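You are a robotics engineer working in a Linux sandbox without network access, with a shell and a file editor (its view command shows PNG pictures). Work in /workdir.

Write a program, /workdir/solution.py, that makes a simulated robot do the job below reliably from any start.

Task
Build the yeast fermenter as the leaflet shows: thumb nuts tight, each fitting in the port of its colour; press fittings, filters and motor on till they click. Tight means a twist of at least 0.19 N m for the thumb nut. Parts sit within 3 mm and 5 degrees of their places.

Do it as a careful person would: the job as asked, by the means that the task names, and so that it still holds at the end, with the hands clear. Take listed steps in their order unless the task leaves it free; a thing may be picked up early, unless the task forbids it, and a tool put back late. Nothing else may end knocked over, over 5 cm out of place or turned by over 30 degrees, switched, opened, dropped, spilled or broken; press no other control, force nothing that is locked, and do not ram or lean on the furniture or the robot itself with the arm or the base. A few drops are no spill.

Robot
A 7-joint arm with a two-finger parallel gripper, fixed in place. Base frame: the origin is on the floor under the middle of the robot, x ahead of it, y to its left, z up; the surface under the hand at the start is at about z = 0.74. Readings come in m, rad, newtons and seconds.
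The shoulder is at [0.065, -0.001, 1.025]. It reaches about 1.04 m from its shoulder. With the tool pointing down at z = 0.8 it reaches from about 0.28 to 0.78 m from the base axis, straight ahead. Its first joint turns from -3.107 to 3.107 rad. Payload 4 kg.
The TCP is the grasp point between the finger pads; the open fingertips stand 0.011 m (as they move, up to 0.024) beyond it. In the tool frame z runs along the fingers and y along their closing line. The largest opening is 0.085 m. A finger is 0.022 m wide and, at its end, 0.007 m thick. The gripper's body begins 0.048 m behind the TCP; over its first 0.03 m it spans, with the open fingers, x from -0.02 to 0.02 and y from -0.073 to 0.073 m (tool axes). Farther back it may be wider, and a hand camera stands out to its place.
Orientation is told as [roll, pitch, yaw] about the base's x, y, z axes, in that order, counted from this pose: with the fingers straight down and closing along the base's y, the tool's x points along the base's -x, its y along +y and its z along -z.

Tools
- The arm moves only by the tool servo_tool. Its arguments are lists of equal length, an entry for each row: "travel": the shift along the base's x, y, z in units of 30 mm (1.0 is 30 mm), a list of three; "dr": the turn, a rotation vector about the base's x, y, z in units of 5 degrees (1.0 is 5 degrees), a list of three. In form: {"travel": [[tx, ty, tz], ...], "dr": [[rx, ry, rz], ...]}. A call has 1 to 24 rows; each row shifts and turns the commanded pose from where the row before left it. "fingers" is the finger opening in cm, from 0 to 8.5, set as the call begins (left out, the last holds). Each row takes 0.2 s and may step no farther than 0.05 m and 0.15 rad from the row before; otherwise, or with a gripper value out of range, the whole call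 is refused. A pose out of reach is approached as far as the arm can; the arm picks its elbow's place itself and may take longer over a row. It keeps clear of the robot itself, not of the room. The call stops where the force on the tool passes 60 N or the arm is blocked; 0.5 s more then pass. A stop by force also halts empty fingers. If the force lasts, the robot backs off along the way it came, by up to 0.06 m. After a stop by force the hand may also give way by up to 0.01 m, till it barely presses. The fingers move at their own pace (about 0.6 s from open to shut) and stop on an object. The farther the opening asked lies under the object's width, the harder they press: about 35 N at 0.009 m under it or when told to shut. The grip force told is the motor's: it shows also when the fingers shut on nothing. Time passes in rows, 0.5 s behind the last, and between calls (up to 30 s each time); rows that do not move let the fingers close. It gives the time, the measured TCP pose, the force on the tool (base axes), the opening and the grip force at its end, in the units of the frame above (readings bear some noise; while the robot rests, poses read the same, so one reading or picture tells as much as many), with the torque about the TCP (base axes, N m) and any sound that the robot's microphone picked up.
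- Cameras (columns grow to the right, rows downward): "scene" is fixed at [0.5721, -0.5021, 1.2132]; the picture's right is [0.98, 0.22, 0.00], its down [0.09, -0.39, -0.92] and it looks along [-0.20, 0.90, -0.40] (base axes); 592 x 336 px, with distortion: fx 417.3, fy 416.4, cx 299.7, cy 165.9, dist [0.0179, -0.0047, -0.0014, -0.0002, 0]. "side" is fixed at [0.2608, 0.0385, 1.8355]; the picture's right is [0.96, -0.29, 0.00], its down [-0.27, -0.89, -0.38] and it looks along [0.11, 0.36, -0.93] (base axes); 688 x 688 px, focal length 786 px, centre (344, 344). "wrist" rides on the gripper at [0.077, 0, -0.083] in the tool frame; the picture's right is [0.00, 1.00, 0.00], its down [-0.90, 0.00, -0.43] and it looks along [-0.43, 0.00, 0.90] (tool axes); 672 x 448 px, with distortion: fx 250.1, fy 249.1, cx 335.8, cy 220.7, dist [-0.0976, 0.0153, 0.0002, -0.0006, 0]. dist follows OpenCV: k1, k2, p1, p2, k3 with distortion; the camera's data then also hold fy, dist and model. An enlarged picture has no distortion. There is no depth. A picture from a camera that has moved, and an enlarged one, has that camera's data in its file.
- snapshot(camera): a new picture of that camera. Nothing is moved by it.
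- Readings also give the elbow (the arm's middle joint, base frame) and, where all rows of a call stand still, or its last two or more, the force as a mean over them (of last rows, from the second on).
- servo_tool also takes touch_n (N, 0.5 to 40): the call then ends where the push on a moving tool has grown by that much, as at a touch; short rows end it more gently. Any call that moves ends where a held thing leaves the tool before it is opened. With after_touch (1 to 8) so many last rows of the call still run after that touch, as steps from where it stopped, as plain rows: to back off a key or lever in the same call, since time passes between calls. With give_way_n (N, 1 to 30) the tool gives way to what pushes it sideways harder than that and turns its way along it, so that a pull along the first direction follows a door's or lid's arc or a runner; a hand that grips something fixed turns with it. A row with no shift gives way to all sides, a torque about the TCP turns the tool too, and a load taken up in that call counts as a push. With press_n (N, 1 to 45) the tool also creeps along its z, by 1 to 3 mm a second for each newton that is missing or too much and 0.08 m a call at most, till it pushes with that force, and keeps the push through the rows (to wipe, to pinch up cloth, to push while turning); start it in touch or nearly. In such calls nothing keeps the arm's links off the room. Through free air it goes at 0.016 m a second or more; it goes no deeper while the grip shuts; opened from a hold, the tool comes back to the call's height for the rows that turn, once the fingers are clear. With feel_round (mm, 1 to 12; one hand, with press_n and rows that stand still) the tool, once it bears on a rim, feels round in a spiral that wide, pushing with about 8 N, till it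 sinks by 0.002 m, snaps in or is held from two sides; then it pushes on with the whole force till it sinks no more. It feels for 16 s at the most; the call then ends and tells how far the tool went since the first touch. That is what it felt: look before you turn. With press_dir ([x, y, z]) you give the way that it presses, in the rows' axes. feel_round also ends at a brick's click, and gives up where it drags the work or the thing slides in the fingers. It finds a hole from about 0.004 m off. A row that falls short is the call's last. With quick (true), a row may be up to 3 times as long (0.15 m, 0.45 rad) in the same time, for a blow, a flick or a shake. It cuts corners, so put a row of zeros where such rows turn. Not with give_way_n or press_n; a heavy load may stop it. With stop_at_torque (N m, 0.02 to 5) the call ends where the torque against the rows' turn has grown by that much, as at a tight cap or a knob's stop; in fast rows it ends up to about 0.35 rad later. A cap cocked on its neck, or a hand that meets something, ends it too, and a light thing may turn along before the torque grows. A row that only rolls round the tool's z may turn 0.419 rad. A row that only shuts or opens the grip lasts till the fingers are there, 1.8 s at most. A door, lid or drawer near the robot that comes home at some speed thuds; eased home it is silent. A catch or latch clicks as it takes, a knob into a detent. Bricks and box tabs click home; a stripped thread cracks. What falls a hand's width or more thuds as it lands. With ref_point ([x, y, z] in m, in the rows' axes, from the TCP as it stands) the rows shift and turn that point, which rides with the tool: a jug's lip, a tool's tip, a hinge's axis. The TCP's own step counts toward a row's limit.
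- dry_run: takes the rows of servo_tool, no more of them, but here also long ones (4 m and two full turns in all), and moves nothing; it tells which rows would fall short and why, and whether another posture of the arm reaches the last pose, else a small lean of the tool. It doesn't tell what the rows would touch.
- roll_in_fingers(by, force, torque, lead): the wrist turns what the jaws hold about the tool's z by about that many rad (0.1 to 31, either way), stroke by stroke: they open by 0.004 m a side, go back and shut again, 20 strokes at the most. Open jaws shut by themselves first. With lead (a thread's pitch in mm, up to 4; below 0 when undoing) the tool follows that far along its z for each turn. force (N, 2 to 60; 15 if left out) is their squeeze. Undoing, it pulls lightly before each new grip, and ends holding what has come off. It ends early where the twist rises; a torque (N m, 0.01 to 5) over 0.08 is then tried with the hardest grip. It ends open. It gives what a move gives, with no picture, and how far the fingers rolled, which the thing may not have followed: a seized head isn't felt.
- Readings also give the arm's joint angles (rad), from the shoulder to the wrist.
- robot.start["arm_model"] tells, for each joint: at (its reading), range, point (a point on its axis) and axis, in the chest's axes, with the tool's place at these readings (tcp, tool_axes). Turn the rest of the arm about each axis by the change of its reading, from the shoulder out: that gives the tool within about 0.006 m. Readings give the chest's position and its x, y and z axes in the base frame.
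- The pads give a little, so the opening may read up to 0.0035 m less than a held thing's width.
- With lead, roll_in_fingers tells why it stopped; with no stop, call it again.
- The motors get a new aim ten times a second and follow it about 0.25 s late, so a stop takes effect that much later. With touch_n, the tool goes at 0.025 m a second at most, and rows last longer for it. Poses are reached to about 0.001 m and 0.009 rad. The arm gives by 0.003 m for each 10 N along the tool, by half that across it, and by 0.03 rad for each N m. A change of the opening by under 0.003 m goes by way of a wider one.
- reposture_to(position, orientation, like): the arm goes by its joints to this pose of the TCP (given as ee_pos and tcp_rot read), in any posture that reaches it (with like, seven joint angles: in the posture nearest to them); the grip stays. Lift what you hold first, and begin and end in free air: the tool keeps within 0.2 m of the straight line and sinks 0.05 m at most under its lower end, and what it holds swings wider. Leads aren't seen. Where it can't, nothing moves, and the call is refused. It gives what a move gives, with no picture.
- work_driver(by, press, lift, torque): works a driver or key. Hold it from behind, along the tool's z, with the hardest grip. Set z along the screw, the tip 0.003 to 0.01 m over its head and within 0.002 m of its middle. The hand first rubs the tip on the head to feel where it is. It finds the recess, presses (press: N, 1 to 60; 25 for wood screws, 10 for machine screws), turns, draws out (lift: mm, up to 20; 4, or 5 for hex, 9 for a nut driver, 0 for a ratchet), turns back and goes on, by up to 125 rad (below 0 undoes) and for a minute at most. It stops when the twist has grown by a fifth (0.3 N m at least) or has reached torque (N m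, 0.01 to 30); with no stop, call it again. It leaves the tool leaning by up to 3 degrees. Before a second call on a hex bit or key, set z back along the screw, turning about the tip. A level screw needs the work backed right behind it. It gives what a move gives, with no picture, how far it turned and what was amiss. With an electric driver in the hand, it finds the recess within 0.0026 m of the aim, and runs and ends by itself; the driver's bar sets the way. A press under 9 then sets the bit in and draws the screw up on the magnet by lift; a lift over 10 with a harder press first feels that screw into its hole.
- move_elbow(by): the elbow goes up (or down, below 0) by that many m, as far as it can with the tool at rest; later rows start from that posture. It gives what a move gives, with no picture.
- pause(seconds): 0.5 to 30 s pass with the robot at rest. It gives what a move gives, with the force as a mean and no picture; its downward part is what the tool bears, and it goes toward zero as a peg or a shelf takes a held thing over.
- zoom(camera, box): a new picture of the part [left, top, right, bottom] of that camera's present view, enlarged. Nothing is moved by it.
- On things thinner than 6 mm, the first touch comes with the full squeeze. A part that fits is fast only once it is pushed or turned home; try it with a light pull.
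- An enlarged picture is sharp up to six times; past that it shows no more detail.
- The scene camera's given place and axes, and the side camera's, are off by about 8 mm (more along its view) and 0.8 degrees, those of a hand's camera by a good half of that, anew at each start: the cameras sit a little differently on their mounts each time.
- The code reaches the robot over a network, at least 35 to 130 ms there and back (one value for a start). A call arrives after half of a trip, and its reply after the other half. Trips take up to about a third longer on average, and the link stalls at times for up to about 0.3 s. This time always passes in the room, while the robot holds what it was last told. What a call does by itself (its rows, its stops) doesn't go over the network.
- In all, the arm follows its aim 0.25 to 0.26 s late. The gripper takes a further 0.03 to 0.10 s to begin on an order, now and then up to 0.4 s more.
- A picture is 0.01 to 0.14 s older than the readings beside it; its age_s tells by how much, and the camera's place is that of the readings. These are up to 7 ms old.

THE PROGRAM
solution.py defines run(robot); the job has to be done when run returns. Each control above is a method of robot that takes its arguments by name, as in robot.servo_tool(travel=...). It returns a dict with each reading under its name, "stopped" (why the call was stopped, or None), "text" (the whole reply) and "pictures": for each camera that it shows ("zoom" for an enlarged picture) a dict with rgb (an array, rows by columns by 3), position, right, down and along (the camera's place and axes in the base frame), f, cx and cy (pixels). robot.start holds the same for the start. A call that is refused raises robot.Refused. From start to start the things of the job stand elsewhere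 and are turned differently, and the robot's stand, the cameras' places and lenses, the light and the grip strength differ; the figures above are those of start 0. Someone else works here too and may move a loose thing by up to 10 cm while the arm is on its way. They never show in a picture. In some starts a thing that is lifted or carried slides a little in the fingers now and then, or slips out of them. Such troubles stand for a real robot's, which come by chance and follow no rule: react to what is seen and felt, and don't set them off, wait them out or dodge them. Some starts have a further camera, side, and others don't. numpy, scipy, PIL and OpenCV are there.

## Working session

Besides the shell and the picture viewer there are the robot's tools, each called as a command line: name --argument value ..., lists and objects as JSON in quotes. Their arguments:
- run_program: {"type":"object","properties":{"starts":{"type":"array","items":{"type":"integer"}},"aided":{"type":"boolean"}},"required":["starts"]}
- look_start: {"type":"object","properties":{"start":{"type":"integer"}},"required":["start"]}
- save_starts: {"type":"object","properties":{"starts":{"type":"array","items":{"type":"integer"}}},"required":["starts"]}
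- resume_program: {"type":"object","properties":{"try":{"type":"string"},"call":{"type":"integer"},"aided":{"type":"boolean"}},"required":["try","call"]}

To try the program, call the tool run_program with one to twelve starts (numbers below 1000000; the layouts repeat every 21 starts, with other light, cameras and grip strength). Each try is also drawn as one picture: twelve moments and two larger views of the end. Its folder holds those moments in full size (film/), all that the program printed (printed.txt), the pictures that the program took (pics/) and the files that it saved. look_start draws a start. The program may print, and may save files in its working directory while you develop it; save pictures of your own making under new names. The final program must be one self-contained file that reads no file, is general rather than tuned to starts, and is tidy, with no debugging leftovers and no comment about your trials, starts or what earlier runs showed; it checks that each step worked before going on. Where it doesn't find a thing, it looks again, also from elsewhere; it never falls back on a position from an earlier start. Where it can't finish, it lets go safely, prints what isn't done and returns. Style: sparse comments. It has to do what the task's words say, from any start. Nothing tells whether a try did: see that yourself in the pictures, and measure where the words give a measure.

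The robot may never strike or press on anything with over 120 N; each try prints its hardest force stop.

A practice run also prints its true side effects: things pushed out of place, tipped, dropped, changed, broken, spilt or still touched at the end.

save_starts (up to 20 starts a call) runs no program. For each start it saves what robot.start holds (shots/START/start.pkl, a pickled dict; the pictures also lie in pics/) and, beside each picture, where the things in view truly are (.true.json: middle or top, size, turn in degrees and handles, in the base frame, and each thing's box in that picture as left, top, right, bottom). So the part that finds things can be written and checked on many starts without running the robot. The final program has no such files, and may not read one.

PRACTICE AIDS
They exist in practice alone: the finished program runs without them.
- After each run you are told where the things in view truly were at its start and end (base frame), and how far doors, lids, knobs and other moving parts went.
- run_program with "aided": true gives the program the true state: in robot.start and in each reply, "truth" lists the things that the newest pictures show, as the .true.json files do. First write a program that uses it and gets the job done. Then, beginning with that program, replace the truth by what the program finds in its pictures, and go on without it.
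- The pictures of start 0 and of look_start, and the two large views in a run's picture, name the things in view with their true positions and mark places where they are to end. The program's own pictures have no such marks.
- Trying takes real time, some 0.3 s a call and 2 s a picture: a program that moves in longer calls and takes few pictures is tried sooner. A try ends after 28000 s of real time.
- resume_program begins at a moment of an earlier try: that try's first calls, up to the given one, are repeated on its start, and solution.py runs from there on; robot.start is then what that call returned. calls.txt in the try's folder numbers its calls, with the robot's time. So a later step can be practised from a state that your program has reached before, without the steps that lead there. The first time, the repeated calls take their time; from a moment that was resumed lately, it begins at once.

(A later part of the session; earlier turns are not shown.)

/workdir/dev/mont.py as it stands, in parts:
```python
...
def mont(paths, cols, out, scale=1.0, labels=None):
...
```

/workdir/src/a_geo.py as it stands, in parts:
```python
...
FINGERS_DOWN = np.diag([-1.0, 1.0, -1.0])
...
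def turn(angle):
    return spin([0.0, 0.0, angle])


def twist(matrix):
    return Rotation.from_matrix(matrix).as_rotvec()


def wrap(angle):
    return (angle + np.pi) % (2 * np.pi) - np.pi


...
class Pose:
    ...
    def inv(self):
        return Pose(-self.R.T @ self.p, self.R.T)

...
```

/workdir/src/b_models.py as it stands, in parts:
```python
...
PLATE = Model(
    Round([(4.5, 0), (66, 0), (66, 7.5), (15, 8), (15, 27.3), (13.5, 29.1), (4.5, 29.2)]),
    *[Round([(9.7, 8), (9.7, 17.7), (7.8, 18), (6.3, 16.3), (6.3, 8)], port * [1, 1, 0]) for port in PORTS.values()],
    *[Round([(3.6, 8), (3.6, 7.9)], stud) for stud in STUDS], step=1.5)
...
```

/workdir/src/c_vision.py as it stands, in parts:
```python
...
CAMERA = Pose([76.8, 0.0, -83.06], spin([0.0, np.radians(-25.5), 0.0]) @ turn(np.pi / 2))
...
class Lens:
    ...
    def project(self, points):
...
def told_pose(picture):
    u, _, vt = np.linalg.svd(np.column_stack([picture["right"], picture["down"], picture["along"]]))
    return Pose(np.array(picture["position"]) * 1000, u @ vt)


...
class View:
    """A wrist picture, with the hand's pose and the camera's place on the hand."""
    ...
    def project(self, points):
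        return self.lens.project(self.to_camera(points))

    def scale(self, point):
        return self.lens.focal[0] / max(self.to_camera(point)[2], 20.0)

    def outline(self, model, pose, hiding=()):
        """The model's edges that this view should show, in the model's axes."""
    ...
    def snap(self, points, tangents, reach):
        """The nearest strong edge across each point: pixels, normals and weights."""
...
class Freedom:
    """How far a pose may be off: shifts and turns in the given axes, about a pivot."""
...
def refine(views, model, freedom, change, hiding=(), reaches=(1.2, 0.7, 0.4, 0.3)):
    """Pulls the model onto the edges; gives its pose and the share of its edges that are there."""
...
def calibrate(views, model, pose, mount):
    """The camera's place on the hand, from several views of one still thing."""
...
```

```bash
cd /workdir && cat dev/exp4.py dev/exp2.py dev/exp3.py dev/exp1.py; ls runs/011_start1; cat dev/mont.py; python3 -c "
import pickle
t=pickle.load(open('runs/011_start1/truth.pkl','rb'))
print(type(t)); print(t if not isinstance(t,list) else t[:3])"
```

```text
def run(robot):
    print('wall', time.time())
    truth = robot.start['truth']
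    pickle.dump(truth, open('truth.pkl', 'wb'))
    robot = Spy(robot)
    job = Job(robot); arm = job.arm
    get = lambda k: next(t for t in truth if k in t['name'])
    t = get('plate'); P = np.array(t['centre']) * 1000 - turn(np.radians(t['yaw'])) @ [0, 11.3, 0]; P[2] = 740
    def over(az, r, z):
        R = hand_axes(az + np.pi, np.radians(25))
        return Pose(SHOULDER * [1, 1, 0] + polar(r, az, z) - R @ CAMERA.p, R)
    def go(p, h, **k):
        arm.travel(p, h, **k); arm.wait(2)
    az = bearing(arm.hand.p - SHOULDER)
    go(over(az, 480, 1230), 1000, opening=40); arm.view()
    az = bearing(P - SHOULDER)
    b = job.parts['plate'].bounds(Pose(P), 15)
    for roll, x, y, z, tilt in [(0, 0, 0, 850, 0), (1.6, 0, 0, 850, 0), (0.8, 0, 170, 945, 0), (-0.8, 0, -170, 945, 0), (-1.6, 0, 0, 850, 0), (0, -60, 0, 945, 0)]:
        R = hand_axes(az + np.pi + roll, tilt)
        g = Pose(P * [1, 1, 0] + R @ [x, y, 0] + z * UP, R)
        go(g, 945 if gap(g.p, arm.aim.p) > 20 else 850); arm.view_of(b)
    az = bearing((np.array(get('glass')['centre']) + np.array(get('shaft')['centre'])) * 500 - SHOULDER)
    for d in (36, 12, -12, -36):
        go(over(az + np.radians(d), 500, 1130), 1000); arm.view()
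        for m in ((0.3, 0.28), (0.7, 0.28), (0.3, 0.72), (0.7, 0.72)): arm.view(m, 0.5)
    print('wall', time.time())
SC = pickle.load(open('/workdir/shots/0/start.pkl', 'rb'))['pictures']
def roll(arm, by, step=0.4, lead=0, **k):
    n = int(np.ceil(abs(by) / step)); a = arm.aim
    return arm.follow([a] * lead + [Pose(a.p, a.R @ turn(by * i / n)) for i in range(1, n + 1)], **k)
def run(robot):
    robot = Spy(robot)
    job = restore(robot, RESUME)
    arm, B = job.arm, job.base
    for k, name in enumerate(['nut 1', 'nut 2', 'nut 3']):
        part = job.parts[name]
        checkpoint(job, name)
        job.pick(part)
        seat = job.bring(Pose(B(STUDS[k]) + 153.5 * UP), 9, 0)
        arm.line(job.hand_for(seat), touch_n=4)
        job.report(seat)
        left = ((arm.hand @ job.in_hand).p[2] - seat.p[2] - 0.9) * 2 * np.pi
        while left > 0:
            by = min(left, arm.reply['joint angles'][6] + 2.8)
            roll(arm, by, press_n=3.0, stop_at_torque=0.12)
            left -= by
            job.report(seat)
            roll(arm, arm.reply['joint angles'][6] - 2.8, opening=34, lead=2)
            if left > 0: arm.fingers(21)
        if k == 2:
            checkpoint(job, 'tighten')
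            arm.fingers(0)
            for i in range(14):
                roll(arm, 0.4, step=0.2, press_n=2.0, stop_at_torque=0.25)
                if arm.reply['stopped']: break
            if not arm.reply['stopped']:
                roll(arm, arm.reply['joint angles'][6] - 2.8, opening=34, lead=2); arm.fingers(0)
                for i in range(14):
                    roll(arm, 0.4, step=0.2, press_n=2.0, stop_at_torque=0.25)
                    if arm.reply['stopped'] or abs(arm.reply['ft_torque'][2]) > 0.25: break
            arm.wait(); arm.wait()
        job.let_go(seat, 50)
        p, s = job.measure(part, 4); print('after', name, s, p.p - seat.p)
        scene_shot(job, B.raised(150).p, 90)
    checkpoint(job, 'end')
SC = pickle.load(open('/workdir/shots/0/start.pkl', 'rb'))['pictures']
def run(robot):
    robot = Spy(robot)
    job = restore(robot, RESUME)
    arm, B = job.arm, job.base
    P = job.parts['plate'].pose
    for name in ['yellow', 'green', 'red', 'white', 'orange', 'blue', 'orange filter', 'blue filter', 'motor']:
        part = job.parts[name]
        checkpoint(job, name)
        try:
            job.pick(part)
        except Trouble as e:
            print('TROUBLE', e); arm.line(arm.aim.raised(60)); continue
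        if name in PORTS: seat, entry = Pose(P(PORTS[name])).raised(-part.sunk), part.sunk
        elif name == 'motor': seat, entry = P.raised(15.2), 14
        else:
            below = job.parts[name.split()[0]]; seat, entry = below.pose.raised(below.model.height - 10), 10
        part.sunk = 0
        seat = job.bring(seat, entry, 0)
        scene_shot(job, (seat.raised(entry).p + arm.hand.p)/2, 75)
        arm.line(job.hand_for(seat.raised(-3)), touch_n=5)
        job.report(seat)
        for f in (10, 20, 30, 40):
            arm.heard = ''
            arm.follow([arm.aim] * 4, press_n=f, press_dir=[0, 0, -1])
            job.report(seat)
            if 'click' in arm.heard: break
        job.let_go(seat, part.model.height - part.floor + 40)
        part.sunk = entry if name in PORTS else 0
        view = arm.view(part.bounds(part.pose, 6))
        p, s = fit([view], part.model, Freedom(part.pose, [1, 1, 3, 0, 0, 0]), grid((2,1),(2,1),(4,1),None,None,None), hiding=[(Model(solid((200, -200), (200, 0))), part.pose.raised(part.sunk - 0.5))])
        print('after', name, s, p.p - seat.p)
    scene_shot(job, B.raised(170).p, 90)
    checkpoint(job, 'end')
SC = pickle.load(open('/workdir/shots/0/start.pkl', 'rb'))['pictures']
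def run(robot):
    robot = Spy(robot)
    if RESUME:
        job = restore(robot, RESUME)
    else:
        job = Job(robot)
        job.arm.mount = Pose(*pickle.load(open('/workdir/dev/M0.pkl', 'rb')))
        job.arm.offsets = [np.array([-0.664, 0.452, 0.76])] * 7
        job.base = Pose([346.83, 431.21, 740], turn(np.radians(-44.82)))
        for n, (x, y, z, a) in {'shaft': (497,311,744,0), 'lower impeller': (440,197,748,-40), 'upper impeller': (502,146,748,-40), 'spacer': (548,108,748,0),
            'glass': (264,624,740,0), 'cage': (120,773,740,-152), 'gasket': (-19,613,740,0), 'plate': (120.8,478,740,-44.5), 'nut 1': (381,279,740,0), 'nut 2': (218,370,740,0), 'nut 3': (52,401,740,0),
            'red': (570,494,762,0), 'green': (606,459,762,0), 'yellow': (642,424,762,0), 'blue': (677,389,752,0), 'orange': (549,294,750,0), 'white': (602,278,756,0),
            'blue filter': (583,80,748,0), 'orange filter': (625,45,748,0), 'motor': (396,105,740,0)}.items():
            job.parts[n].pose = Pose([x, y, z], turn(np.radians(a)))
        job.stands = {'rack': (555,509,692,374,16,862), 'block': (497,311,602,278,28,772), 'tray': (430,205,630,40,32,748)}
    arm, B = job.arm, job.base
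    for name, z, entry, stop in STEPS:
        part = job.parts[name]
        if part.placed: continue
        checkpoint(job, name)
        job.pick(part)
        seat = job.bring(B.raised(z), entry, stop)
        scene_shot(job, (B.raised(z+entry).p + arm.hand.p)/2, 75)
        arm.line(job.hand_for(seat.raised(stop - (0 if stop else 3))), touch_n=6)
        job.report(seat)
        job.let_go(seat, part.model.height - part.floor + 40)
        p, s = job.measure(part, 4); print('after', name, s, p.p - seat.p)
        scene_shot(job, B.raised(100).p, 90)
    checkpoint(job, 'end')
STEPS = [('shaft', 29.5, 28, 0), ('lower impeller', 63.5, 101, 38), ('spacer', 77.5, 87, 23), ('upper impeller', 105.5, 59, 0),
         ('glass', 22.3, 143, 0), ('cage', 30, 113, 28), ('gasket', 133.3, 32, 0), ('plate', 145, 20, 0)]
calls.txt
film
film.png
pics
printed.txt
solution.py
truth.pkl
views.pkl
import sys, cv2, numpy as np
def mont(paths, cols, out, scale=1.0, labels=None):
    ims=[cv2.imread(p) if isinstance(p,str) else p for p in paths]
    h=max(i.shape[0] for i in ims if i is not None); w=max(i.shape[1] for i in ims if i is not None)
    h=int(h*scale); w=int(w*scale)
    rows=(len(ims)+cols-1)//cols
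    M=np.zeros((rows*h,cols*w,3),np.uint8)
    for k,i in enumerate(ims):
        if i is None: continue
        if i.ndim==2: i=cv2.cvtColor(i,cv2.COLOR_GRAY2BGR)
        i=cv2.resize(i,None,fx=scale,fy=scale,interpolation=cv2.INTER_AREA if scale<1 else cv2.INTER_CUBIC)[:h,:w].copy()
        t=labels[k] if labels else (paths[k][-28:] if isinstance(paths[k],str) else str(k))
        cv2.putText(i,str(t),(3,14),0,0.45,(0,255,255),1)
        M[(k//cols)*h:(k//cols)*h+i.shape[0],(k%cols)*w:(k%cols)*w+i.shape[1]]=i
    cv2.imwrite(out,M)
if __name__=='__main__':
    mont(sys.argv[4:],int(sys.argv[2]),sys.argv[1],float(sys.argv[3]))
<class 'list'>
[{'name': 'stirrer shaft', 'centre': [0.462, -0.113, 0.811], 'size': [0.014, 0.014, 0.135], 'yaw': -69.0, 'tilt': 0, 'foot_top_z': [0.744, 0.879]}, {'name': 'impeller', 'centre': [0.358, -0.106, 0.755], 'size': [0.048, 0.042, 0.014], 'yaw': -88.0, 'tilt': 0, 'foot_top_z': [0.748, 0.762]}, {'name': 'impeller', 'centre': [0.36, -0.186, 0.755], 'size': [0.048, 0.042, 0.014], 'yaw': -88.0, 'tilt': 0, 'foot_top_z': [0.748, 0.762]}]
```

```bash
cd /workdir && cat > dev/data.py <<'EOF'
import pickle, glob, sys, time, os
exec(''.join(open(f).read() for f in sorted(glob.glob('/workdir/src/*.py'))))
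np.set_printoptions(precision=2, suppress=True, linewidth=200)
def records(path):
    out = []
    with open(path + '/views.pkl', 'rb') as f:
        while True:
            try: out.append(pickle.load(f))
            except EOFError: return out
def mkview(r, mount=None):
    c, pic, p, R, op, mp, mR = r
    pic = dict(pic, rgb=cv2.imdecode(pic['rgb'], 1))
    v = View(pic, Pose(p, R), mount or Pose(mp, mR), op); v.call = c; v.rgb = pic['rgb']
    return v
def overlay(v, model, pose, hiding=(), im=None):
    if im is None: im = (255*(v.rgb/255.)**0.8).astype(np.uint8)[...,::-1].copy()
    P, T = v.outline(model, pose, hiding)
    if len(P):
        sc = v.scale(pose(P.mean(0))); px, n, w = v.snap(pose(P), T@pose.R.T, max(1.2, 0.3*sc)); uv = v.project(pose(P))
        ok = (abs(((uv-px)*n).sum(1)) < 0.9*max(1, 0.3*sc)) & (w > 0.4)
        for u, o in zip(uv, ok): cv2.circle(im, tuple(np.round(u*16).astype(int)), 10, (255,255,0) if o else (255,0,255), -1, cv2.LINE_AA, 4)
    return im
sys.path.insert(0, '/workdir/dev')
from mont import mont
S11 = [1,3,5,7,8,10,11,14,15,16,19,20]
EOF
cat > /tmp/a.py <<'EOF'
exec(open('/workdir/dev/data.py').read())
ims=[]
for s in S11:
    r=records(f'runs/011_start{s}')
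    ims.append(cv2.imdecode(r[0][1]['rgb'],1)[...,::-1])
mont(ims,3,'/tmp/o.png',0.8,[str(s) for s in S11])
r=records('runs/011_start1')
mont([cv2.imdecode(x[1]['rgb'],1)[...,::-1] for x in r[7::5]],2,'/tmp/o2.png',1.0)
for t in pickle.load(open('runs/011_start1/truth.pkl','rb')): print(t['name'],t['centre'],t['size'])
EOF
python3 /tmp/a.py
```

```text
stirrer shaft [0.462, -0.113, 0.811] [0.014, 0.014, 0.135]
impeller [0.358, -0.106, 0.755] [0.048, 0.042, 0.014]
impeller [0.36, -0.186, 0.755] [0.048, 0.042, 0.014]
spacer sleeve [0.362, -0.246, 0.762] [0.016, 0.016, 0.028]
glass cylinder [0.585, 0.28, 0.8] [0.12, 0.12, 0.12]
baffle cage [0.608, 0.469, 0.79] [0.109, 0.109, 0.1]
rim gasket [0.353, 0.457, 0.746] [0.129, 0.129, 0.012]
head plate [0.373, 0.261, 0.754] [0.164, 0.155, 0.028]
thumb nut [0.306, 0.022, 0.748] [0.026, 0.026, 0.017]
thumb nut [0.348, -0.028, 0.748] [0.026, 0.026, 0.017]
thumb nut [0.361, 0.112, 0.748] [0.026, 0.026, 0.017]
acidity probe [0.658, -0.188, 0.829] [0.018, 0.018, 0.134]
oxygen probe [0.639, -0.234, 0.829] [0.018, 0.018, 0.134]
temperature probe [0.621, -0.28, 0.829] [0.018, 0.018, 0.134]
sparger tube [0.602, -0.327, 0.829] [0.018, 0.018, 0.154]
condenser [0.481, -0.165, 0.792] [0.022, 0.022, 0.084]
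```

View /tmp/o.png

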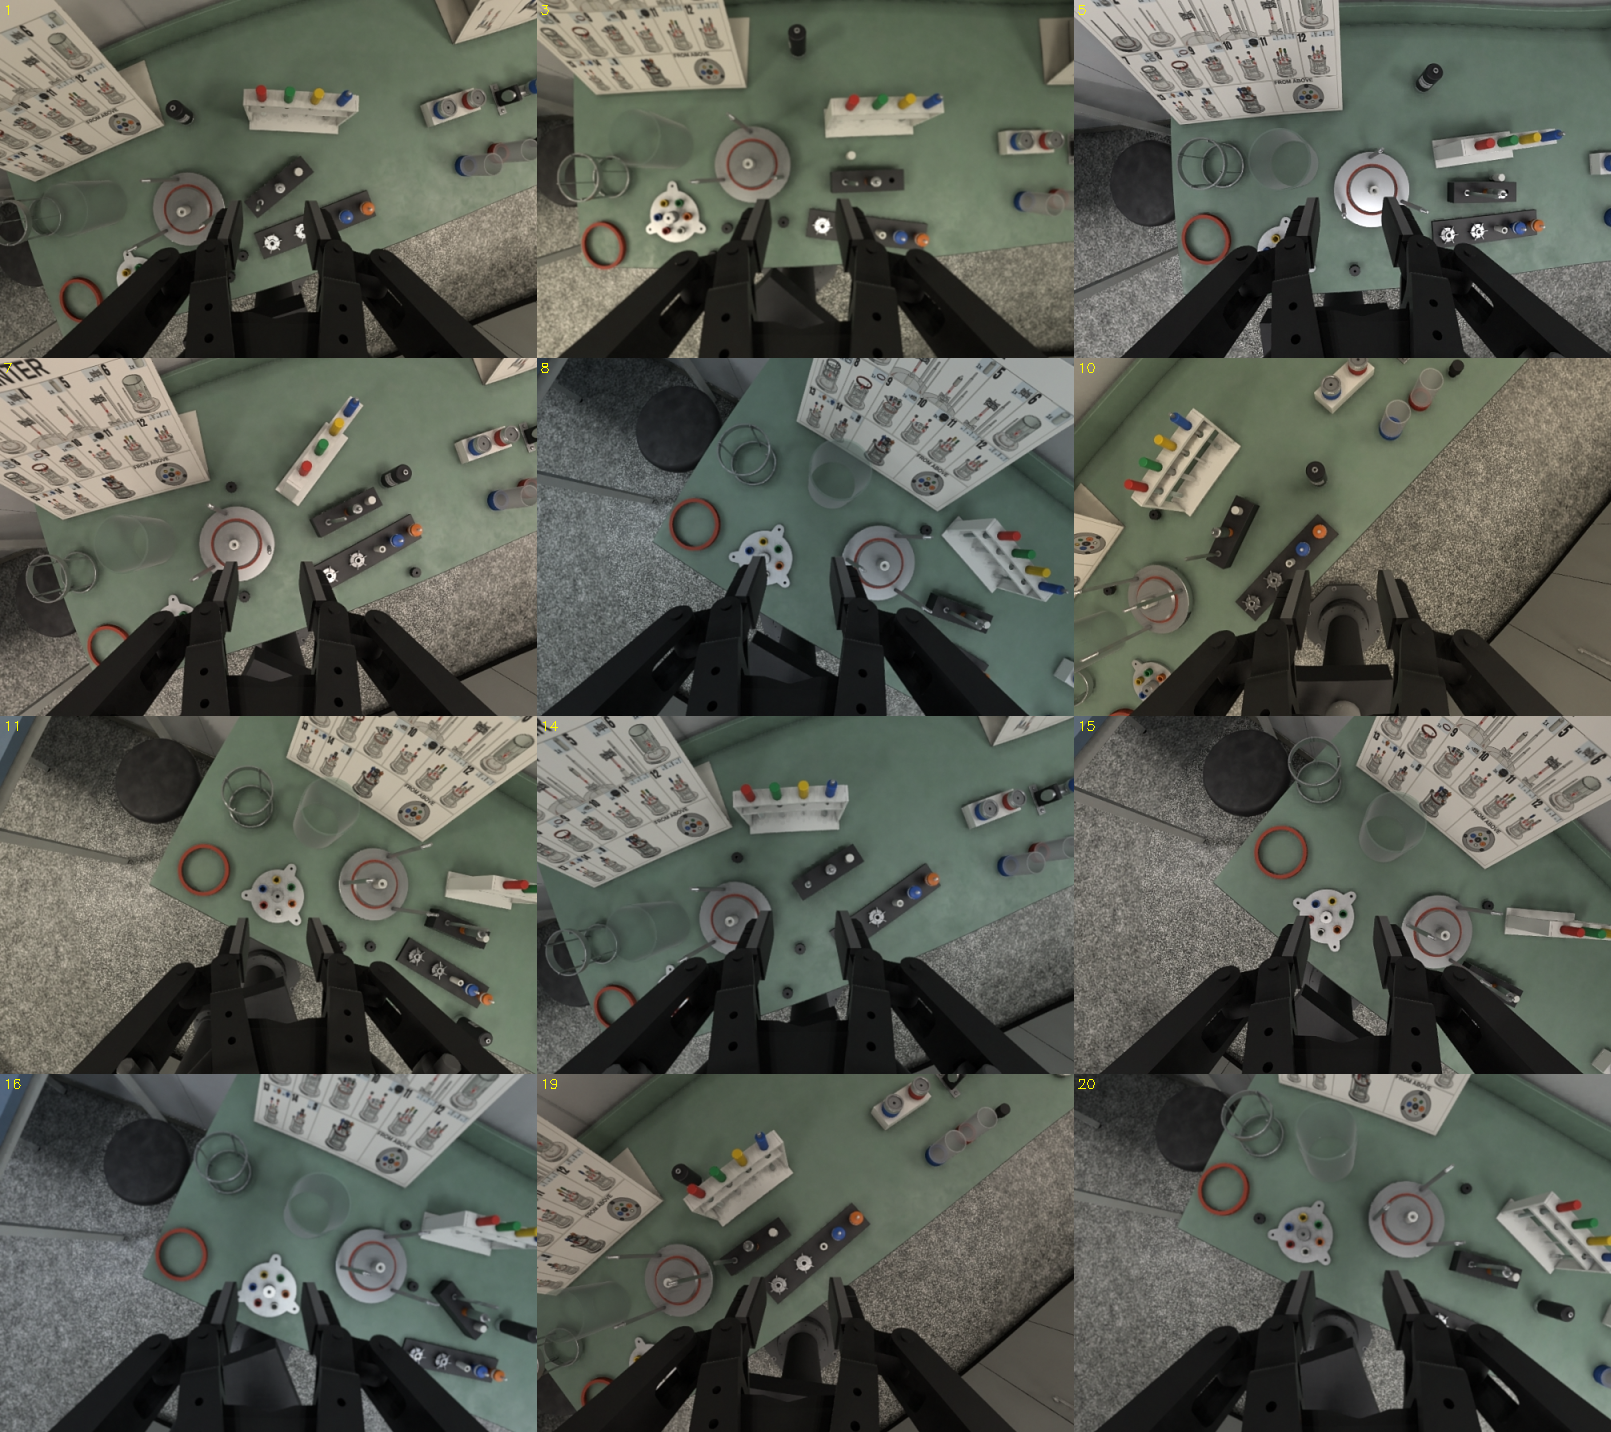

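View /tmp/o2.png

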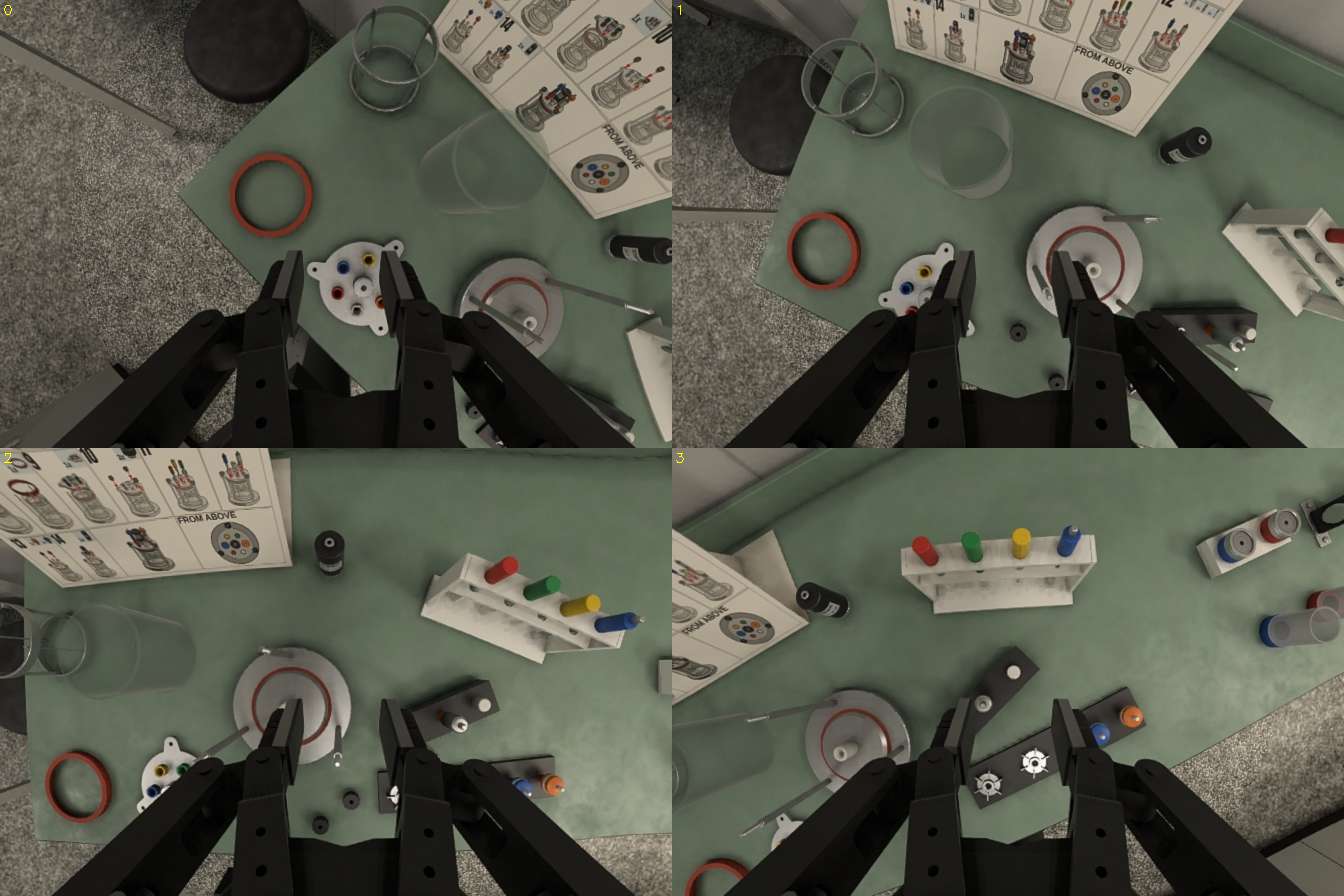

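```bash
cd /workdir && cat > /tmp/a.py <<'EOF'
exec(open('/workdir/dev/data.py').read())
M={}
for s in S11:
    r=records(f'runs/011_start{s}'); tr=pickle.load(open(f'runs/011_start{s}/truth.pkl','rb'))
    t=next(t for t in tr if 'plate' in t['name']); y=np.radians(t['yaw'])
    P=np.array(t['centre'])*1000-turn(y)@[0,11.3,0]; P[2]=740
    vs=[mkview(x) for x in r[1:7]]
    t0=time.time()
    m,seen,share=calibrate(vs,PLATE,Pose(P+[3,-3,0],turn(y)),CAMERA)
    d=CAMERA.inv()@m
    print(s,f'{time.time()-t0:.1f}s',round(share,2),d.p,np.degrees(twist(d.R)),seen.p-P,round(np.degrees(wrap(seen.yaw-y)),1),[round(refine([v],PLATE,Freedom(seen,np.zeros(6)),np.zeros(6),reaches=(0.3,))[1],2) for v in vs])
    M[s]=(m.p,m.R)
    if s==3: mont([overlay(v,PLATE,seen) for v in vs],3,'/tmp/o.png',0.8)
pickle.dump(M,open('dev/M11.pkl','wb'))
EOF
python3 /tmp/a.py
```

```text
1 15.1s 0.83 [-1.62  0.48 -2.67] [ 0.01 -0.7  -0.2 ] [-0.58 -0.1   0.2 ] 0.1 [0.86, 0.83, 0.84, 0.85, 0.85, 0.86]
3 13.9s 0.79 [0.95 2.23 4.38] [-0.12  0.27  0.35] [-0.65 -0.4   0.17] -0.2 [0.8, 0.82, 0.79, 0.81, 0.84, 0.82]
5 18.6s 0.85 [-6.08  3.06  0.15] [0.19 0.37 0.4 ] [-0.35 -0.24 -0.23] -0.6 [0.85, 0.86, 0.85, 0.85, 0.89, 0.88]
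7 12.8s 0.84 [-1.17 -1.11 -2.69] [0.12 0.4  0.05] [-0.5   0.39  0.14] -0.4 [0.85, 0.87, 0.84, 0.86, 0.87, 0.88]
8 13.9s 0.84 [4.02 2.34 2.84] [-0.08  0.21 -0.51] [-0.62 -0.05  0.  ] 0.4 [0.85, 0.86, 0.84, 0.86, 0.88, 0.87]
10 8.2s 0.84 [-0.62 -5.69  9.32] [-0.45 -0.03  0.21] [ 0.03 -0.54 -0.07] 0.3 [0.84, 0.87, 0.84, 0.86, 0.89, 0.88]
11 7.5s 0.83 [ -6.67  -0.85 -10.23] [ 0.13 -0.06  0.19] [-0.25 -0.17 -0.17] -0.0 [0.84, 0.85, 0.83, 0.84, 0.87, 0.88]
14 8.0s 0.84 [ 0.79  3.25 -1.45] [-0.47  0.03  0.  ] [0.02 0.39 0.07] -0.4 [0.86, 0.84, 0.84, 0.85, 0.87, 0.88]
15 16.1s 0.84 [-0.2   1.7   2.58] [ 0.06  0.3  -0.12] [-0.64 -0.07  0.13] -0.1 [0.86, 0.87, 0.84, 0.86, 0.87, 0.89]
16 14.9s 0.79 [-0.48 -2.73  1.31] [ 0.29 -0.15 -0.29] [-0.13 -0.81  0.09] -0.2 [0.82, 0.83, 0.79, 0.79, 0.82, 0.83]
19 15.1s 0.84 [ 5.38 -0.03  0.56] [ 0.28 -0.03 -0.11] [-0.24  0.05 -0.09] 0.3 [0.84, 0.89, 0.85, 0.86, 0.89, 0.89]
20 15.9s 0.66 [-3.79  6.7  13.26] [0.42 0.08 0.24] [-0.35 -1.86 -0.15] -0.2 [0.85, 0.85, 0.81, 0.83, 0.87, 0.66]
```

```bash
cd /workdir && cat > /tmp/a.py <<'EOF'
exec(open('/workdir/dev/data.py').read())
import cProfile,pstats
s=20
r=records(f'runs/011_start{s}'); tr=pickle.load(open(f'runs/011_start{s}/truth.pkl','rb'))
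t=next(t for t in tr if 'plate' in t['name']); y=np.radians(t['yaw'])
P=np.array(t['centre'])*1000-turn(y)@[0,11.3,0]; P[2]=740
vs=[mkview(x) for x in r[1:7]]
pr=cProfile.Profile(); pr.enable()
m,seen,share=calibrate(vs,PLATE,Pose(P+[3,-3,0],turn(y)),CAMERA)
pr.disable(); pstats.Stats(pr).sort_stats('tottime').print_stats(8)
m,seen,share=calibrate(vs,PLATE,seen,m)
d=CAMERA.inv()@m
print(s,round(share,2),d.p,np.degrees(twist(d.R)),seen.p-P)
mont([overlay(v,PLATE,seen) for v in vs],3,'/tmp/o.png',0.8)
EOF
python3 /tmp/a.py; nproc; python3 -c "import cv2;print(cv2.__version__, cv2.getNumThreads())"; uptime; env | grep -i thread
```

```text
         279400 function calls (277450 primitive calls) in 14.984 seconds

   Ordered by: internal time
   List reduced from 177 to 8 due to restriction <8>

   ncalls  tottime  percall  cumtime  percall filename:lineno(function)
     3084    3.855    0.001    3.855    0.001 <string>:230(project)
     7622    3.109    0.000    3.113    0.000 <string>:57(__call__)
      360    1.863    0.005    2.052    0.006 <string>:102(holds)
        6    1.688    0.281   10.083    1.681 <string>:342(best_changes)
     4652    0.903    0.000    0.903    0.000 {method 'reduce' of 'numpy.ufunc' objects}
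      312    0.551    0.002    0.551    0.002 {remap}
       72    0.244    0.003    0.272    0.004 <string>:152(sight_lines)
        6    0.225    0.037    7.856    1.309 <string>:295(agreement)


20 0.65 [-3.79  6.6  13.49] [0.42 0.08 0.24] [-0.36 -1.86 -0.4 ]
2
4.12.0 2
 17:54:40 up  1:59,  0 users,  load average: 0.86, 0.60, 0.30
```

View /tmp/o.png

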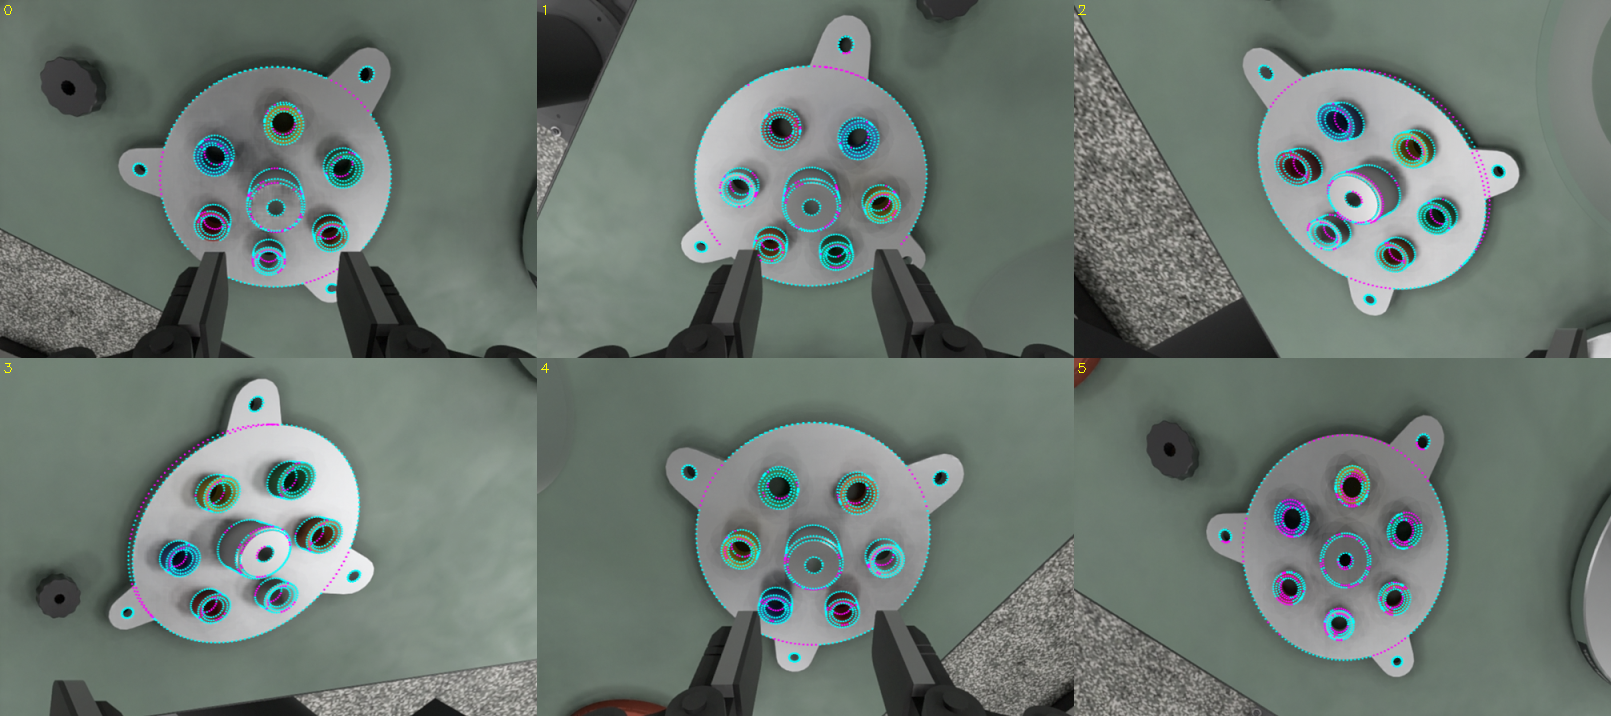

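```bash
cd /workdir && cat > /tmp/a.py <<'EOF'
exec(open('/workdir/dev/data.py').read())
for s in (20,16,3):
    r=records(f'runs/011_start{s}')
    for x in r[:9]:
        h=told_pose(x[1])@CAMERA.inv()
        print(s,x[0],h.p-x[2],x[1].get('age_s'),np.degrees(h.lean).round(2))
EOF
python3 /tmp/a.py; grep -n '#' runs/011_start20/printed.txt | sed -n 1,22p | cut -c1-200
```

```text
20 3 [1.23 1.26 0.94] 0.025 154.96
20 6 [1.01 1.2  0.36] 0.022 179.82
20 9 [ 0.8   1.14 -0.13] 0.018 179.93
20 12 [ 0.28  0.99 -0.05] 0.013 179.75
20 15 [0.8  0.83 0.03] 0.032 179.91
20 18 [ 1.01  0.79 -0.04] 0.036 179.81
20 21 [ 0.88  0.83 -0.04] 0.015 179.78
20 24 [ 0.88  0.83 -0.04] 0.019 155.3
20 25 [ 0.88  0.83 -0.04] 0.029 155.31
16 3 [-0.7   0.32  0.75] 0.027 154.98
16 6 [-0.5   0.34  0.85] 0.026 179.93
16 9 [-0.45  0.32  0.86] 0.026 179.82
16 12 [-0.37  0.34  0.85] 0.035 179.64
16 15 [-0.45  0.32  0.85] 0.034 179.97
16 18 [-0.42  0.26  0.8 ] 0.027 179.75
16 21 [-0.39  0.32  0.85] 0.04 179.81
16 24 [-0.39  0.32  0.85] 0.033 155.13
16 25 [-0.39  0.32  0.85] 0.033 155.14
3 3 [ 0.08 -0.77  1.28] 0.046 155.02
3 6 [ 0.14 -0.72  1.01] 0.024 179.94
3 9 [ 0.08 -0.77  0.78] 0.036 179.81
3 12 [ 0.09 -0.77  0.82] 0.033 179.76
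3 15 [ 0.08 -0.77  0.87] 0.021 179.89
3 18 [ 0.09 -0.83  0.93] 0.016 179.77
3 21 [ 0.08 -0.77  0.94] 0.044 179.83
3 24 [ 0.08 -0.77  0.94] 0.032 155.11
3 25 [ 0.08 -0.77  0.94] 0.042 155.11
2:  #1 t=4/4 servo17 {'fingers': 4.0} p=[208.6, 420.0, 1122.0] F=[-0.3, 0.8, -0.3] T=[0.0, -0.02, 0.04] w=39.6/0 j3,7=0.0,0.0  
3:  #2 t=5/5 servo2 {} p=[208.7, 419.9, 1121.9] F=[-0.08, 0.14, -0.06] T=[0.0, 0.03, 0.02] w=39.6/0 j3,7=0.0,0.0  
4:  #4 t=8/11 servo10 {} p=[146.3, 510.7, 848.4] F=[-0.3, 0.0, 0.3] T=[0.03, 0.0, 0.02] w=39.6/0 j3,7=0.0,0.0  
5:  #5 t=9/12 servo2 {} p=[146.4, 510.8, 848.8] F=[-0.08, 0.06, 0.02] T=[-0.01, 0.01, 0.0] w=39.6/0 j3,7=0.0,0.0  
6:  #7 t=13/17 servo14 {} p=[144.9, 513.8, 849.0] F=[-0.7, -0.1, 0.3] T=[0.01, 0.02, -0.01] w=39.6/0 j3,7=-0.4,1.3  
7:  #8 t=14/19 servo2 {} p=[144.9, 513.8, 849.2] F=[-0.21, 0.33, -0.26] T=[0.01, 0.01, -0.01] w=39.6/0 j3,7=-0.4,1.3  
8:  #10 t=16/23 servo10 {} p=[281.8, 613.3, 945.8] F=[-0.2, 0.1, -0.4] T=[-0.02, 0.01, 0.0] w=39.6/0 j3,7=-0.2,0.9  
9:  #11 t=17/24 servo2 {} p=[282.0, 613.2, 946.1] F=[0.15, -0.04, 0.06] T=[0.03, 0.06, 0.0] w=39.6/0 j3,7=-0.2,0.9  
10:  #13 t=21/30 servo14 {} p=[47.5, 650.8, 942.4] F=[0.0, 0.4, 0.0] T=[0.01, 0.01, -0.02] w=39.6/0 j3,7=0.1,-1.0  
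11:  #14 t=22/32 servo2 {} p=[47.8, 650.8, 942.9] F=[0.14, 0.1, 0.32] T=[0.01, 0.02, 0.03] w=39.6/0 j3,7=0.1,-1.0  
12:  #16 t=25/37 servo10 {} p=[143.6, 512.7, 849.3] F=[-0.8, 0.7, -0.8] T=[0.04, 0.02, 0.02] w=39.6/0 j3,7=0.2,-1.4  
13:  #17 t=26/38 servo2 {} p=[143.7, 512.8, 849.4] F=[0.03, 0.1, -0.03] T=[0.02, -0.02, -0.01] w=39.6/0 j3,7=0.2,-1.4  
14:  #19 t=30/44 servo16 {} p=[135.4, 453.5, 945.3] F=[0.0, -0.9, 0.2] T=[0.0, 0.0, 0.0] w=39.6/0 j3,7=-0.1,-0.1  
15:  #20 t=31/46 servo2 {} p=[135.4, 453.5, 945.3] F=[-0.21, -0.03, 0.03] T=[-0.02, -0.03, -0.02] w=39.6/0 j3,7=-0.1,-0.1  
16:  #22 t=33/49 servo7 {} p=[31.3, 464.2, 1021.8] F=[0.6, -0.1, 0.2] T=[-0.02, -0.02, -0.02] w=39.6/0 j3,7=-0.3,-0.1  
17:  #23 t=34/50 servo2 {} p=[31.5, 464.2, 1021.7] F=[-0.02, 0.21, -0.07] T=[0.01, -0.02, -0.01] w=39.6/0 j3,7=-0.3,-0.1  
18:  #29 t=37/62 servo7 {} p=[224.0, 435.7, 1019.6] F=[-0.1, -0.2, 0.5] T=[0.04, 0.03, -0.01] w=39.6/0 j3,7=-0.1,-0.0  
19:  #30 t=38/63 servo2 {} p=[223.5, 435.8, 1019.8] F=[-0.11, 0.02, -0.17] T=[0.02, 0.0, 0.0] w=39.6/0 j3,7=-0.1,-0.0  
20:  #36 t=41/76 servo7 {} p=[385.4, 331.0, 1020.2] F=[0.3, -0.2, 0.7] T=[0.0, 0.04, 0.03] w=39.6/0 j3,7=0.1,0.0  
21:  #37 t=42/77 servo2 {} p=[385.0, 331.2, 1020.4] F=[0.14, 0.25, -0.19] T=[0.01, 0.03, 0.01] w=39.6/0 j3,7=0.1,0.0  
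22:  #43 t=45/85 servo7 {} p=[493.8, 172.8, 1020.7] F=[-0.3, 0.3, 0.2] T=[0.03, -0.02, 0.0] w=39.6/0 j3,7=0.4,0.1  
23:  #44 t=46/86 servo2 {} p=[493.9, 172.9, 1020.8] F=[-0.07, -0.24, -0.1] T=[-0.05, 0.02, -0.02] w=39.6/0 j3,7=0.4,0.1  
```

```bash
cd /workdir && cat > /tmp/a.py <<'EOF'
exec(open('/workdir/dev/data.py').read())
import re
for s in S11:
    r=records(f'runs/011_start{s}')
    ee={int(m[1]):np.array(eval(m[2])) for m in re.finditer(r'#(\d+) .* p=(\[.*?\])',open(f'runs/011_start{s}/printed.txt').read())}
    A=[];b=[]
    for x in r:
        if x[0]-1 not in ee: continue
        h=told_pose(x[1])@CAMERA.inv()
        A.append(np.hstack([np.eye(3),h.R])); b.append(h.p-ee[x[0]-1])
    B=np.array(b); A=np.vstack(A); b=B.ravel()
    x=np.linalg.lstsq(np.vstack([A,0.05*np.eye(6)]),np.r_[b,np.zeros(6)],rcond=None)[0]
    print(s,'mean',B.mean(0),'sd',B.std(0),'fit',x,'res',(A@x-b).reshape(-1,3).std(0))
    if s==20: print(B)
EOF
python3 /tmp/a.py
```

```text
1 mean [ 0.14 -0.68  0.83] sd [0.2  0.15 0.21] fit [-0.05 -0.63  1.23  0.13  0.13  0.45] res [0.13 0.14 0.19]
3 mean [ 0.07 -0.83  0.96] sd [0.09 0.21 0.15] fit [-0.   -0.89  1.25  0.04  0.04  0.32] res [0.11 0.18 0.15]
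5 mean [ 0.76 -0.89  1.04] sd [0.14 0.19 0.16] fit [ 0.61 -0.87  0.99  0.23  0.06 -0.01] res [0.1  0.13 0.16]
7 mean [ 0.24 -0.98  0.86] sd [0.15 0.13 0.13] fit [ 0.14 -0.91  0.72  0.21 -0.02 -0.11] res [0.14 0.05 0.11]
8 mean [ 0.61 -0.56  0.95] sd [0.15 0.13 0.12] fit [ 0.63 -0.6   0.64  0.08 -0.05 -0.31] res [0.14 0.12 0.12]
10 mean [ 0.55 -0.31  0.7 ] sd [0.15 0.17 0.17] fit [ 0.64 -0.36  0.22  0.11 -0.12 -0.48] res [0.13 0.14 0.17]
11 mean [ 0.72 -0.43  0.63] sd [0.19 0.17 0.18] fit [ 0.59 -0.49  0.63  0.17  0.12  0.03] res [0.16 0.15 0.17]
14 mean [-0.39  0.64  0.81] sd [0.14 0.21 0.15] fit [-0.51  0.64  0.79  0.18  0.03  0.02] res [0.17 0.13 0.14]
15 mean [ 0.66 -0.71  0.96] sd [0.22 0.14 0.16] fit [ 0.62 -0.78  0.72  0.16 -0.04 -0.22] res [0.19 0.15 0.16]
16 mean [-0.41  0.36  0.82] sd [0.14 0.21 0.14] fit [-0.5   0.35  0.77  0.1   0.09 -0.03] res [0.15 0.18 0.14]
19 mean [ 0.96 -0.21  0.97] sd [0.19 0.19 0.15] fit [ 0.81 -0.32  1.17  0.21  0.07  0.26] res [0.1  0.14 0.16]
20 mean [1.06 0.77 0.34] sd [1.03 0.68 0.46] fit [ 0.64 -0.44  1.    1.65 -0.08  1.02] res [0.12 0.09 0.12]
[[ 1.23  1.26  0.94]
 [ 0.8   1.14 -0.23]
 [-0.99 -0.3  -0.13]
 [-0.25  0.83  0.04]
 [ 1.93  0.75  0.03]
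 [ 2.22 -0.66 -0.11]
 [ 0.88  1.29 -0.04]
 [ 0.25  1.58  0.95]
 [ 1.08  1.33  0.87]
 [ 2.17  1.01  0.74]
 [ 2.34  0.27  0.67]]
```

```bash
cd /workdir && cat dev/bias.py; cat > /tmp/a.py <<'EOF'
exec(open('/workdir/dev/data.py').read())
np.set_printoptions(precision=2)
for s in range(40):
    st=pickle.load(open(f'shots/{s}/start.pkl','rb'))
    R = Rotation.from_euler("xyz", st["tcp_rot"]).as_matrix() @ FINGERS_DOWN
    h=Pose(np.array(st['ee_pos'])*1000,R); m=h.inv()@told_pose(st['pictures']['wrist'])
    p=st['pictures']['wrist']
    print(s,st['tcp_rot'],m.p,1000*twist(CAMERA.R.T@m.R),round(p['f'],1),p['rgb'].shape[:2],list(st['pictures']))
EOF
python3 /tmp/a.py
```

```text
import sys,pickle; sys.path.insert(0,'dev')
from vis0 import *
np.set_printoptions(precision=3,suppress=True,linewidth=200)
L=pickle.load(open('runs/004_start0/log.pkl','rb'))+pickle.load(open('runs/005_start0/log.pkl','rb'))
L=[l for l in L if not l[0].startswith('scene')]
R0=np.diag([-1.,1,-1]); A=[];y=[];Rs=[]
for t,r,p in L:
    v=View(p); R=Rot.from_euler('xyz',r['tcp_rot']).as_matrix()@R0
    Rs.append(R.T@v.R0); A.append(np.hstack([R,np.eye(3)])); y.append(v.C0-np.array(r['ee_pos'])*1000)
x=np.linalg.lstsq(np.vstack(A),np.concatenate(y),rcond=None)[0]; print(x); print((np.vstack(A)@x-np.concatenate(y)).reshape(-1,3).std(0))
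M=Rot.from_matrix(Rs).mean(); print(M.as_matrix().round(5)); print((M.inv()*Rot.from_matrix(Rs)).as_rotvec().std(0)*1000)
W=[]
for t,r,p in L:
    v=View(p); R=Rot.from_euler('xyz',r['tcp_rot']).as_matrix()@R0
    W.append(Rot.from_matrix(v.R0@M.as_matrix().T@R.T).as_rotvec()*1000)
print(np.mean(W,0),np.std(W,0))
0 [0.0, 0.0, 0.0] [ 77.5   0.5 -83.9] [-0.47  0.96 -0.79] 250.1 (448, 672) ['scene', 'wrist', 'side']
1 [0.0, 0.0, 0.0] [ 77.   -0.7 -83.9] [-0.43  1.09 -0.18] 250.1 (448, 672) ['scene', 'wrist', 'side']
2 [0.0, 0.0, 0.0] [ 77.5   0.6 -84.5] [1.04 0.57 0.07] 250.1 (448, 672) ['scene', 'wrist', 'side']
3 [0.0, 0.0, 0.0] [ 76.8  -0.8 -84. ] [0.55 0.12 0.4 ] 250.1 (448, 672) ['scene', 'wrist', 'side']
4 [0.0, 0.0, 0.0] [ 77.1   0.8 -83.9] [0.46 0.87 1.5 ] 250.1 (448, 672) ['scene', 'wrist', 'side']
5 [0.0, -0.002, -0.002] [ 76.03  -0.65 -83.95] [-0.13  0.84 -2.18] 250.1 (448, 672) ['scene', 'wrist', 'side']
6 [0.0, 0.0, 0.0] [ 77.    0.6 -83.6] [ 1.45 -0.8   0.03] 250.1 (448, 672) ['scene', 'wrist', 'side']
7 [0.0, 0.0, 0.0] [ 76.8  -1.  -84.2] [-0.21  0.27 -1.21] 250.1 (448, 672) ['scene', 'wrist', 'side']
8 [0.0, 0.0, 0.0] [ 76.3  -0.9 -83.9] [1.04 0.29 0.85] 250.1 (448, 672) ['scene', 'wrist', 'side']
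9 [0.0, 0.0, 0.0] [ 77.5  -0.2 -83.9] [ 0.91  1.2  -0.41] 250.1 (448, 672) ['scene', 'wrist', 'side']
10 [0.0, 0.0, 0.0] [ 76.4  -0.2 -83.8] [-0.39 -0.61  0.86] 250.1 (448, 672) ['scene', 'wrist', 'side']
11 [0.0, 0.0, 0.0] [ 76.1  -0.1 -83.7] [-0.3  -0.2  -1.04] 250.1 (448, 672) ['scene', 'wrist', 'side']
12 [0.0, 0.0, 0.0] [ 77.6  -0.5 -83.9] [-0.43  1.51 -0.13] 250.1 (448, 672) ['scene', 'wrist', 'side']
13 [0.0, 0.0, 0.0] [ 76.1  -0.6 -81.8] [ 1.9  -0.17  1.21] 250.1 (448, 672) ['scene', 'wrist', 'side']
14 [0.0, 0.0, 0.0] [ 77.6   0.5 -84.2] [-1.55  1.89  0.27] 250.1 (448, 672) ['scene', 'wrist', 'side']
15 [0.0, 0.0, 0.0] [ 76.8  -0.4 -84. ] [-0.56 -0.85 -0.18] 250.1 (448, 672) ['scene', 'wrist', 'side']
16 [0.0, 0.0, 0.0] [ 77.2   0.5 -83.6] [ 0.91 -1.3  -2.4 ] 250.1 (448, 672) ['scene', 'wrist', 'side']
17 [0.0, 0.0, 0.0] [ 75.9   0.  -83.8] [-0.12 -0.09  0.88] 250.1 (448, 672) ['scene', 'wrist', 'side']
18 [0.0, 0.0, 0.0] [ 76.5  -0.8 -84. ] [ 0.24 -1.21 -0.7 ] 250.1 (448, 672) ['scene', 'wrist', 'side']
19 [0.0, 0.0, 0.0] [ 76.   -0.3 -83.9] [ 0.33 -0.32 -1.18] 250.1 (448, 672) ['scene', 'wrist', 'side']
20 [0.0, 0.0, 0.0] [ 77.9  -0.4 -83.2] [ 1.22 -1.46  0.68] 250.1 (448, 672) ['scene', 'wrist', 'side']
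21 [0.0, 0.0, 0.0] [ 77.5   0.5 -83.9] [ 0.24 -0.18  0.59] 250.1 (448, 672) ['scene', 'wrist', 'side']
22 [0.0, 0.0, 0.0] [ 76.8   0.9 -83.8] [ 0.78 -0.08  1.3 ] 250.1 (448, 672) ['scene', 'wrist', 'side']
23 [0.0, 0.0, 0.0] [ 77.3  -0.3 -83.7] [-0.56  0.65 -1.39] 250.1 (448, 672) ['scene', 'wrist', 'side']
24 [0.0, 0.0, 0.0] [ 78.5   0.  -83.3] [-0.43  0.75 -0.47] 250.1 (448, 672) ['scene', 'wrist', 'side']
25 [0.0, -0.002, 0.0] [ 77.23  -0.7  -83.95] [-0.85 -1.17  1.43] 250.1 (448, 672) ['scene', 'wrist', 'side']
26 [0.0, 0.0, 0.0] [ 76.7   0.7 -83.8] [-0.25 -0.51  0.62] 250.1 (448, 672) ['scene', 'wrist', 'side']
27 [0.0, 0.0, 0.0] [ 77.3   0.4 -83.7] [ 0.55 -1.7  -0.12] 250.1 (448, 672) ['scene', 'wrist', 'side']
28 [0.0, 0.0, 0.0] [ 76.6   0.4 -83.9] [ 1.09 -2.16 -0.74] 250.1 (448, 672) ['scene', 'wrist', 'side']
29 [0.0, 0.0, 0.0] [ 75.8  -0.3 -84. ] [0.69 0.08 2.85] 250.1 (448, 672) ['scene', 'wrist', 'side']
30 [0.0, -0.002, -0.002] [ 76.03  -0.15 -83.85] [-0.31  0.99 -1.4 ] 250.1 (448, 672) ['scene', 'wrist', 'side']
31 [0.0, -0.002, 0.0] [ 75.83  -0.3  -84.15] [ 2.02 -0.25  0.83] 250.1 (448, 672) ['scene', 'wrist', 'side']
32 [0.0, 0.0, -0.002] [ 77.5   -0.45 -83.6 ] [ 0.11 -0.38 -0.99] 250.1 (448, 672) ['scene', 'wrist', 'side']
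33 [0.0, 0.0, 0.0] [ 76.8   0.7 -83.9] [-0.21  1.26  0.91] 250.1 (448, 672) ['scene', 'wrist', 'side']
34 [0.0, 0.0, 0.0] [ 76.1   0.5 -83.8] [ 1.94 -0.93 -0.79] 250.1 (448, 672) ['scene', 'wrist', 'side']
35 [0.0, 0.0, 0.0] [ 76.2  -0.5 -83.8] [0.46 0.51 1.69] 250.1 (448, 672) ['scene', 'wrist', 'side']
36 [0.0, 0.0, 0.0] [ 76.5  -0.4 -83.7] [0.51 0.29 0.59] 250.1 (448, 672) ['scene', 'wrist', 'side']
37 [0.0, 0.0, 0.0] [ 76.4   0.6 -84. ] [-1.86 -0.51  0.88] 250.1 (448, 672) ['scene', 'wrist', 'side']
38 [0.0, 0.0, 0.0] [ 76.   -0.2 -83.9] [ 0.33 -0.76  1.73] 250.1 (448, 672) ['scene', 'wrist', 'side']
39 [0.0, 0.0, 0.0] [ 77.3  -1.  -84. ] [ 1.31 -1.18 -0.37] 250.1 (448, 672) ['scene', 'wrist', 'side']
```

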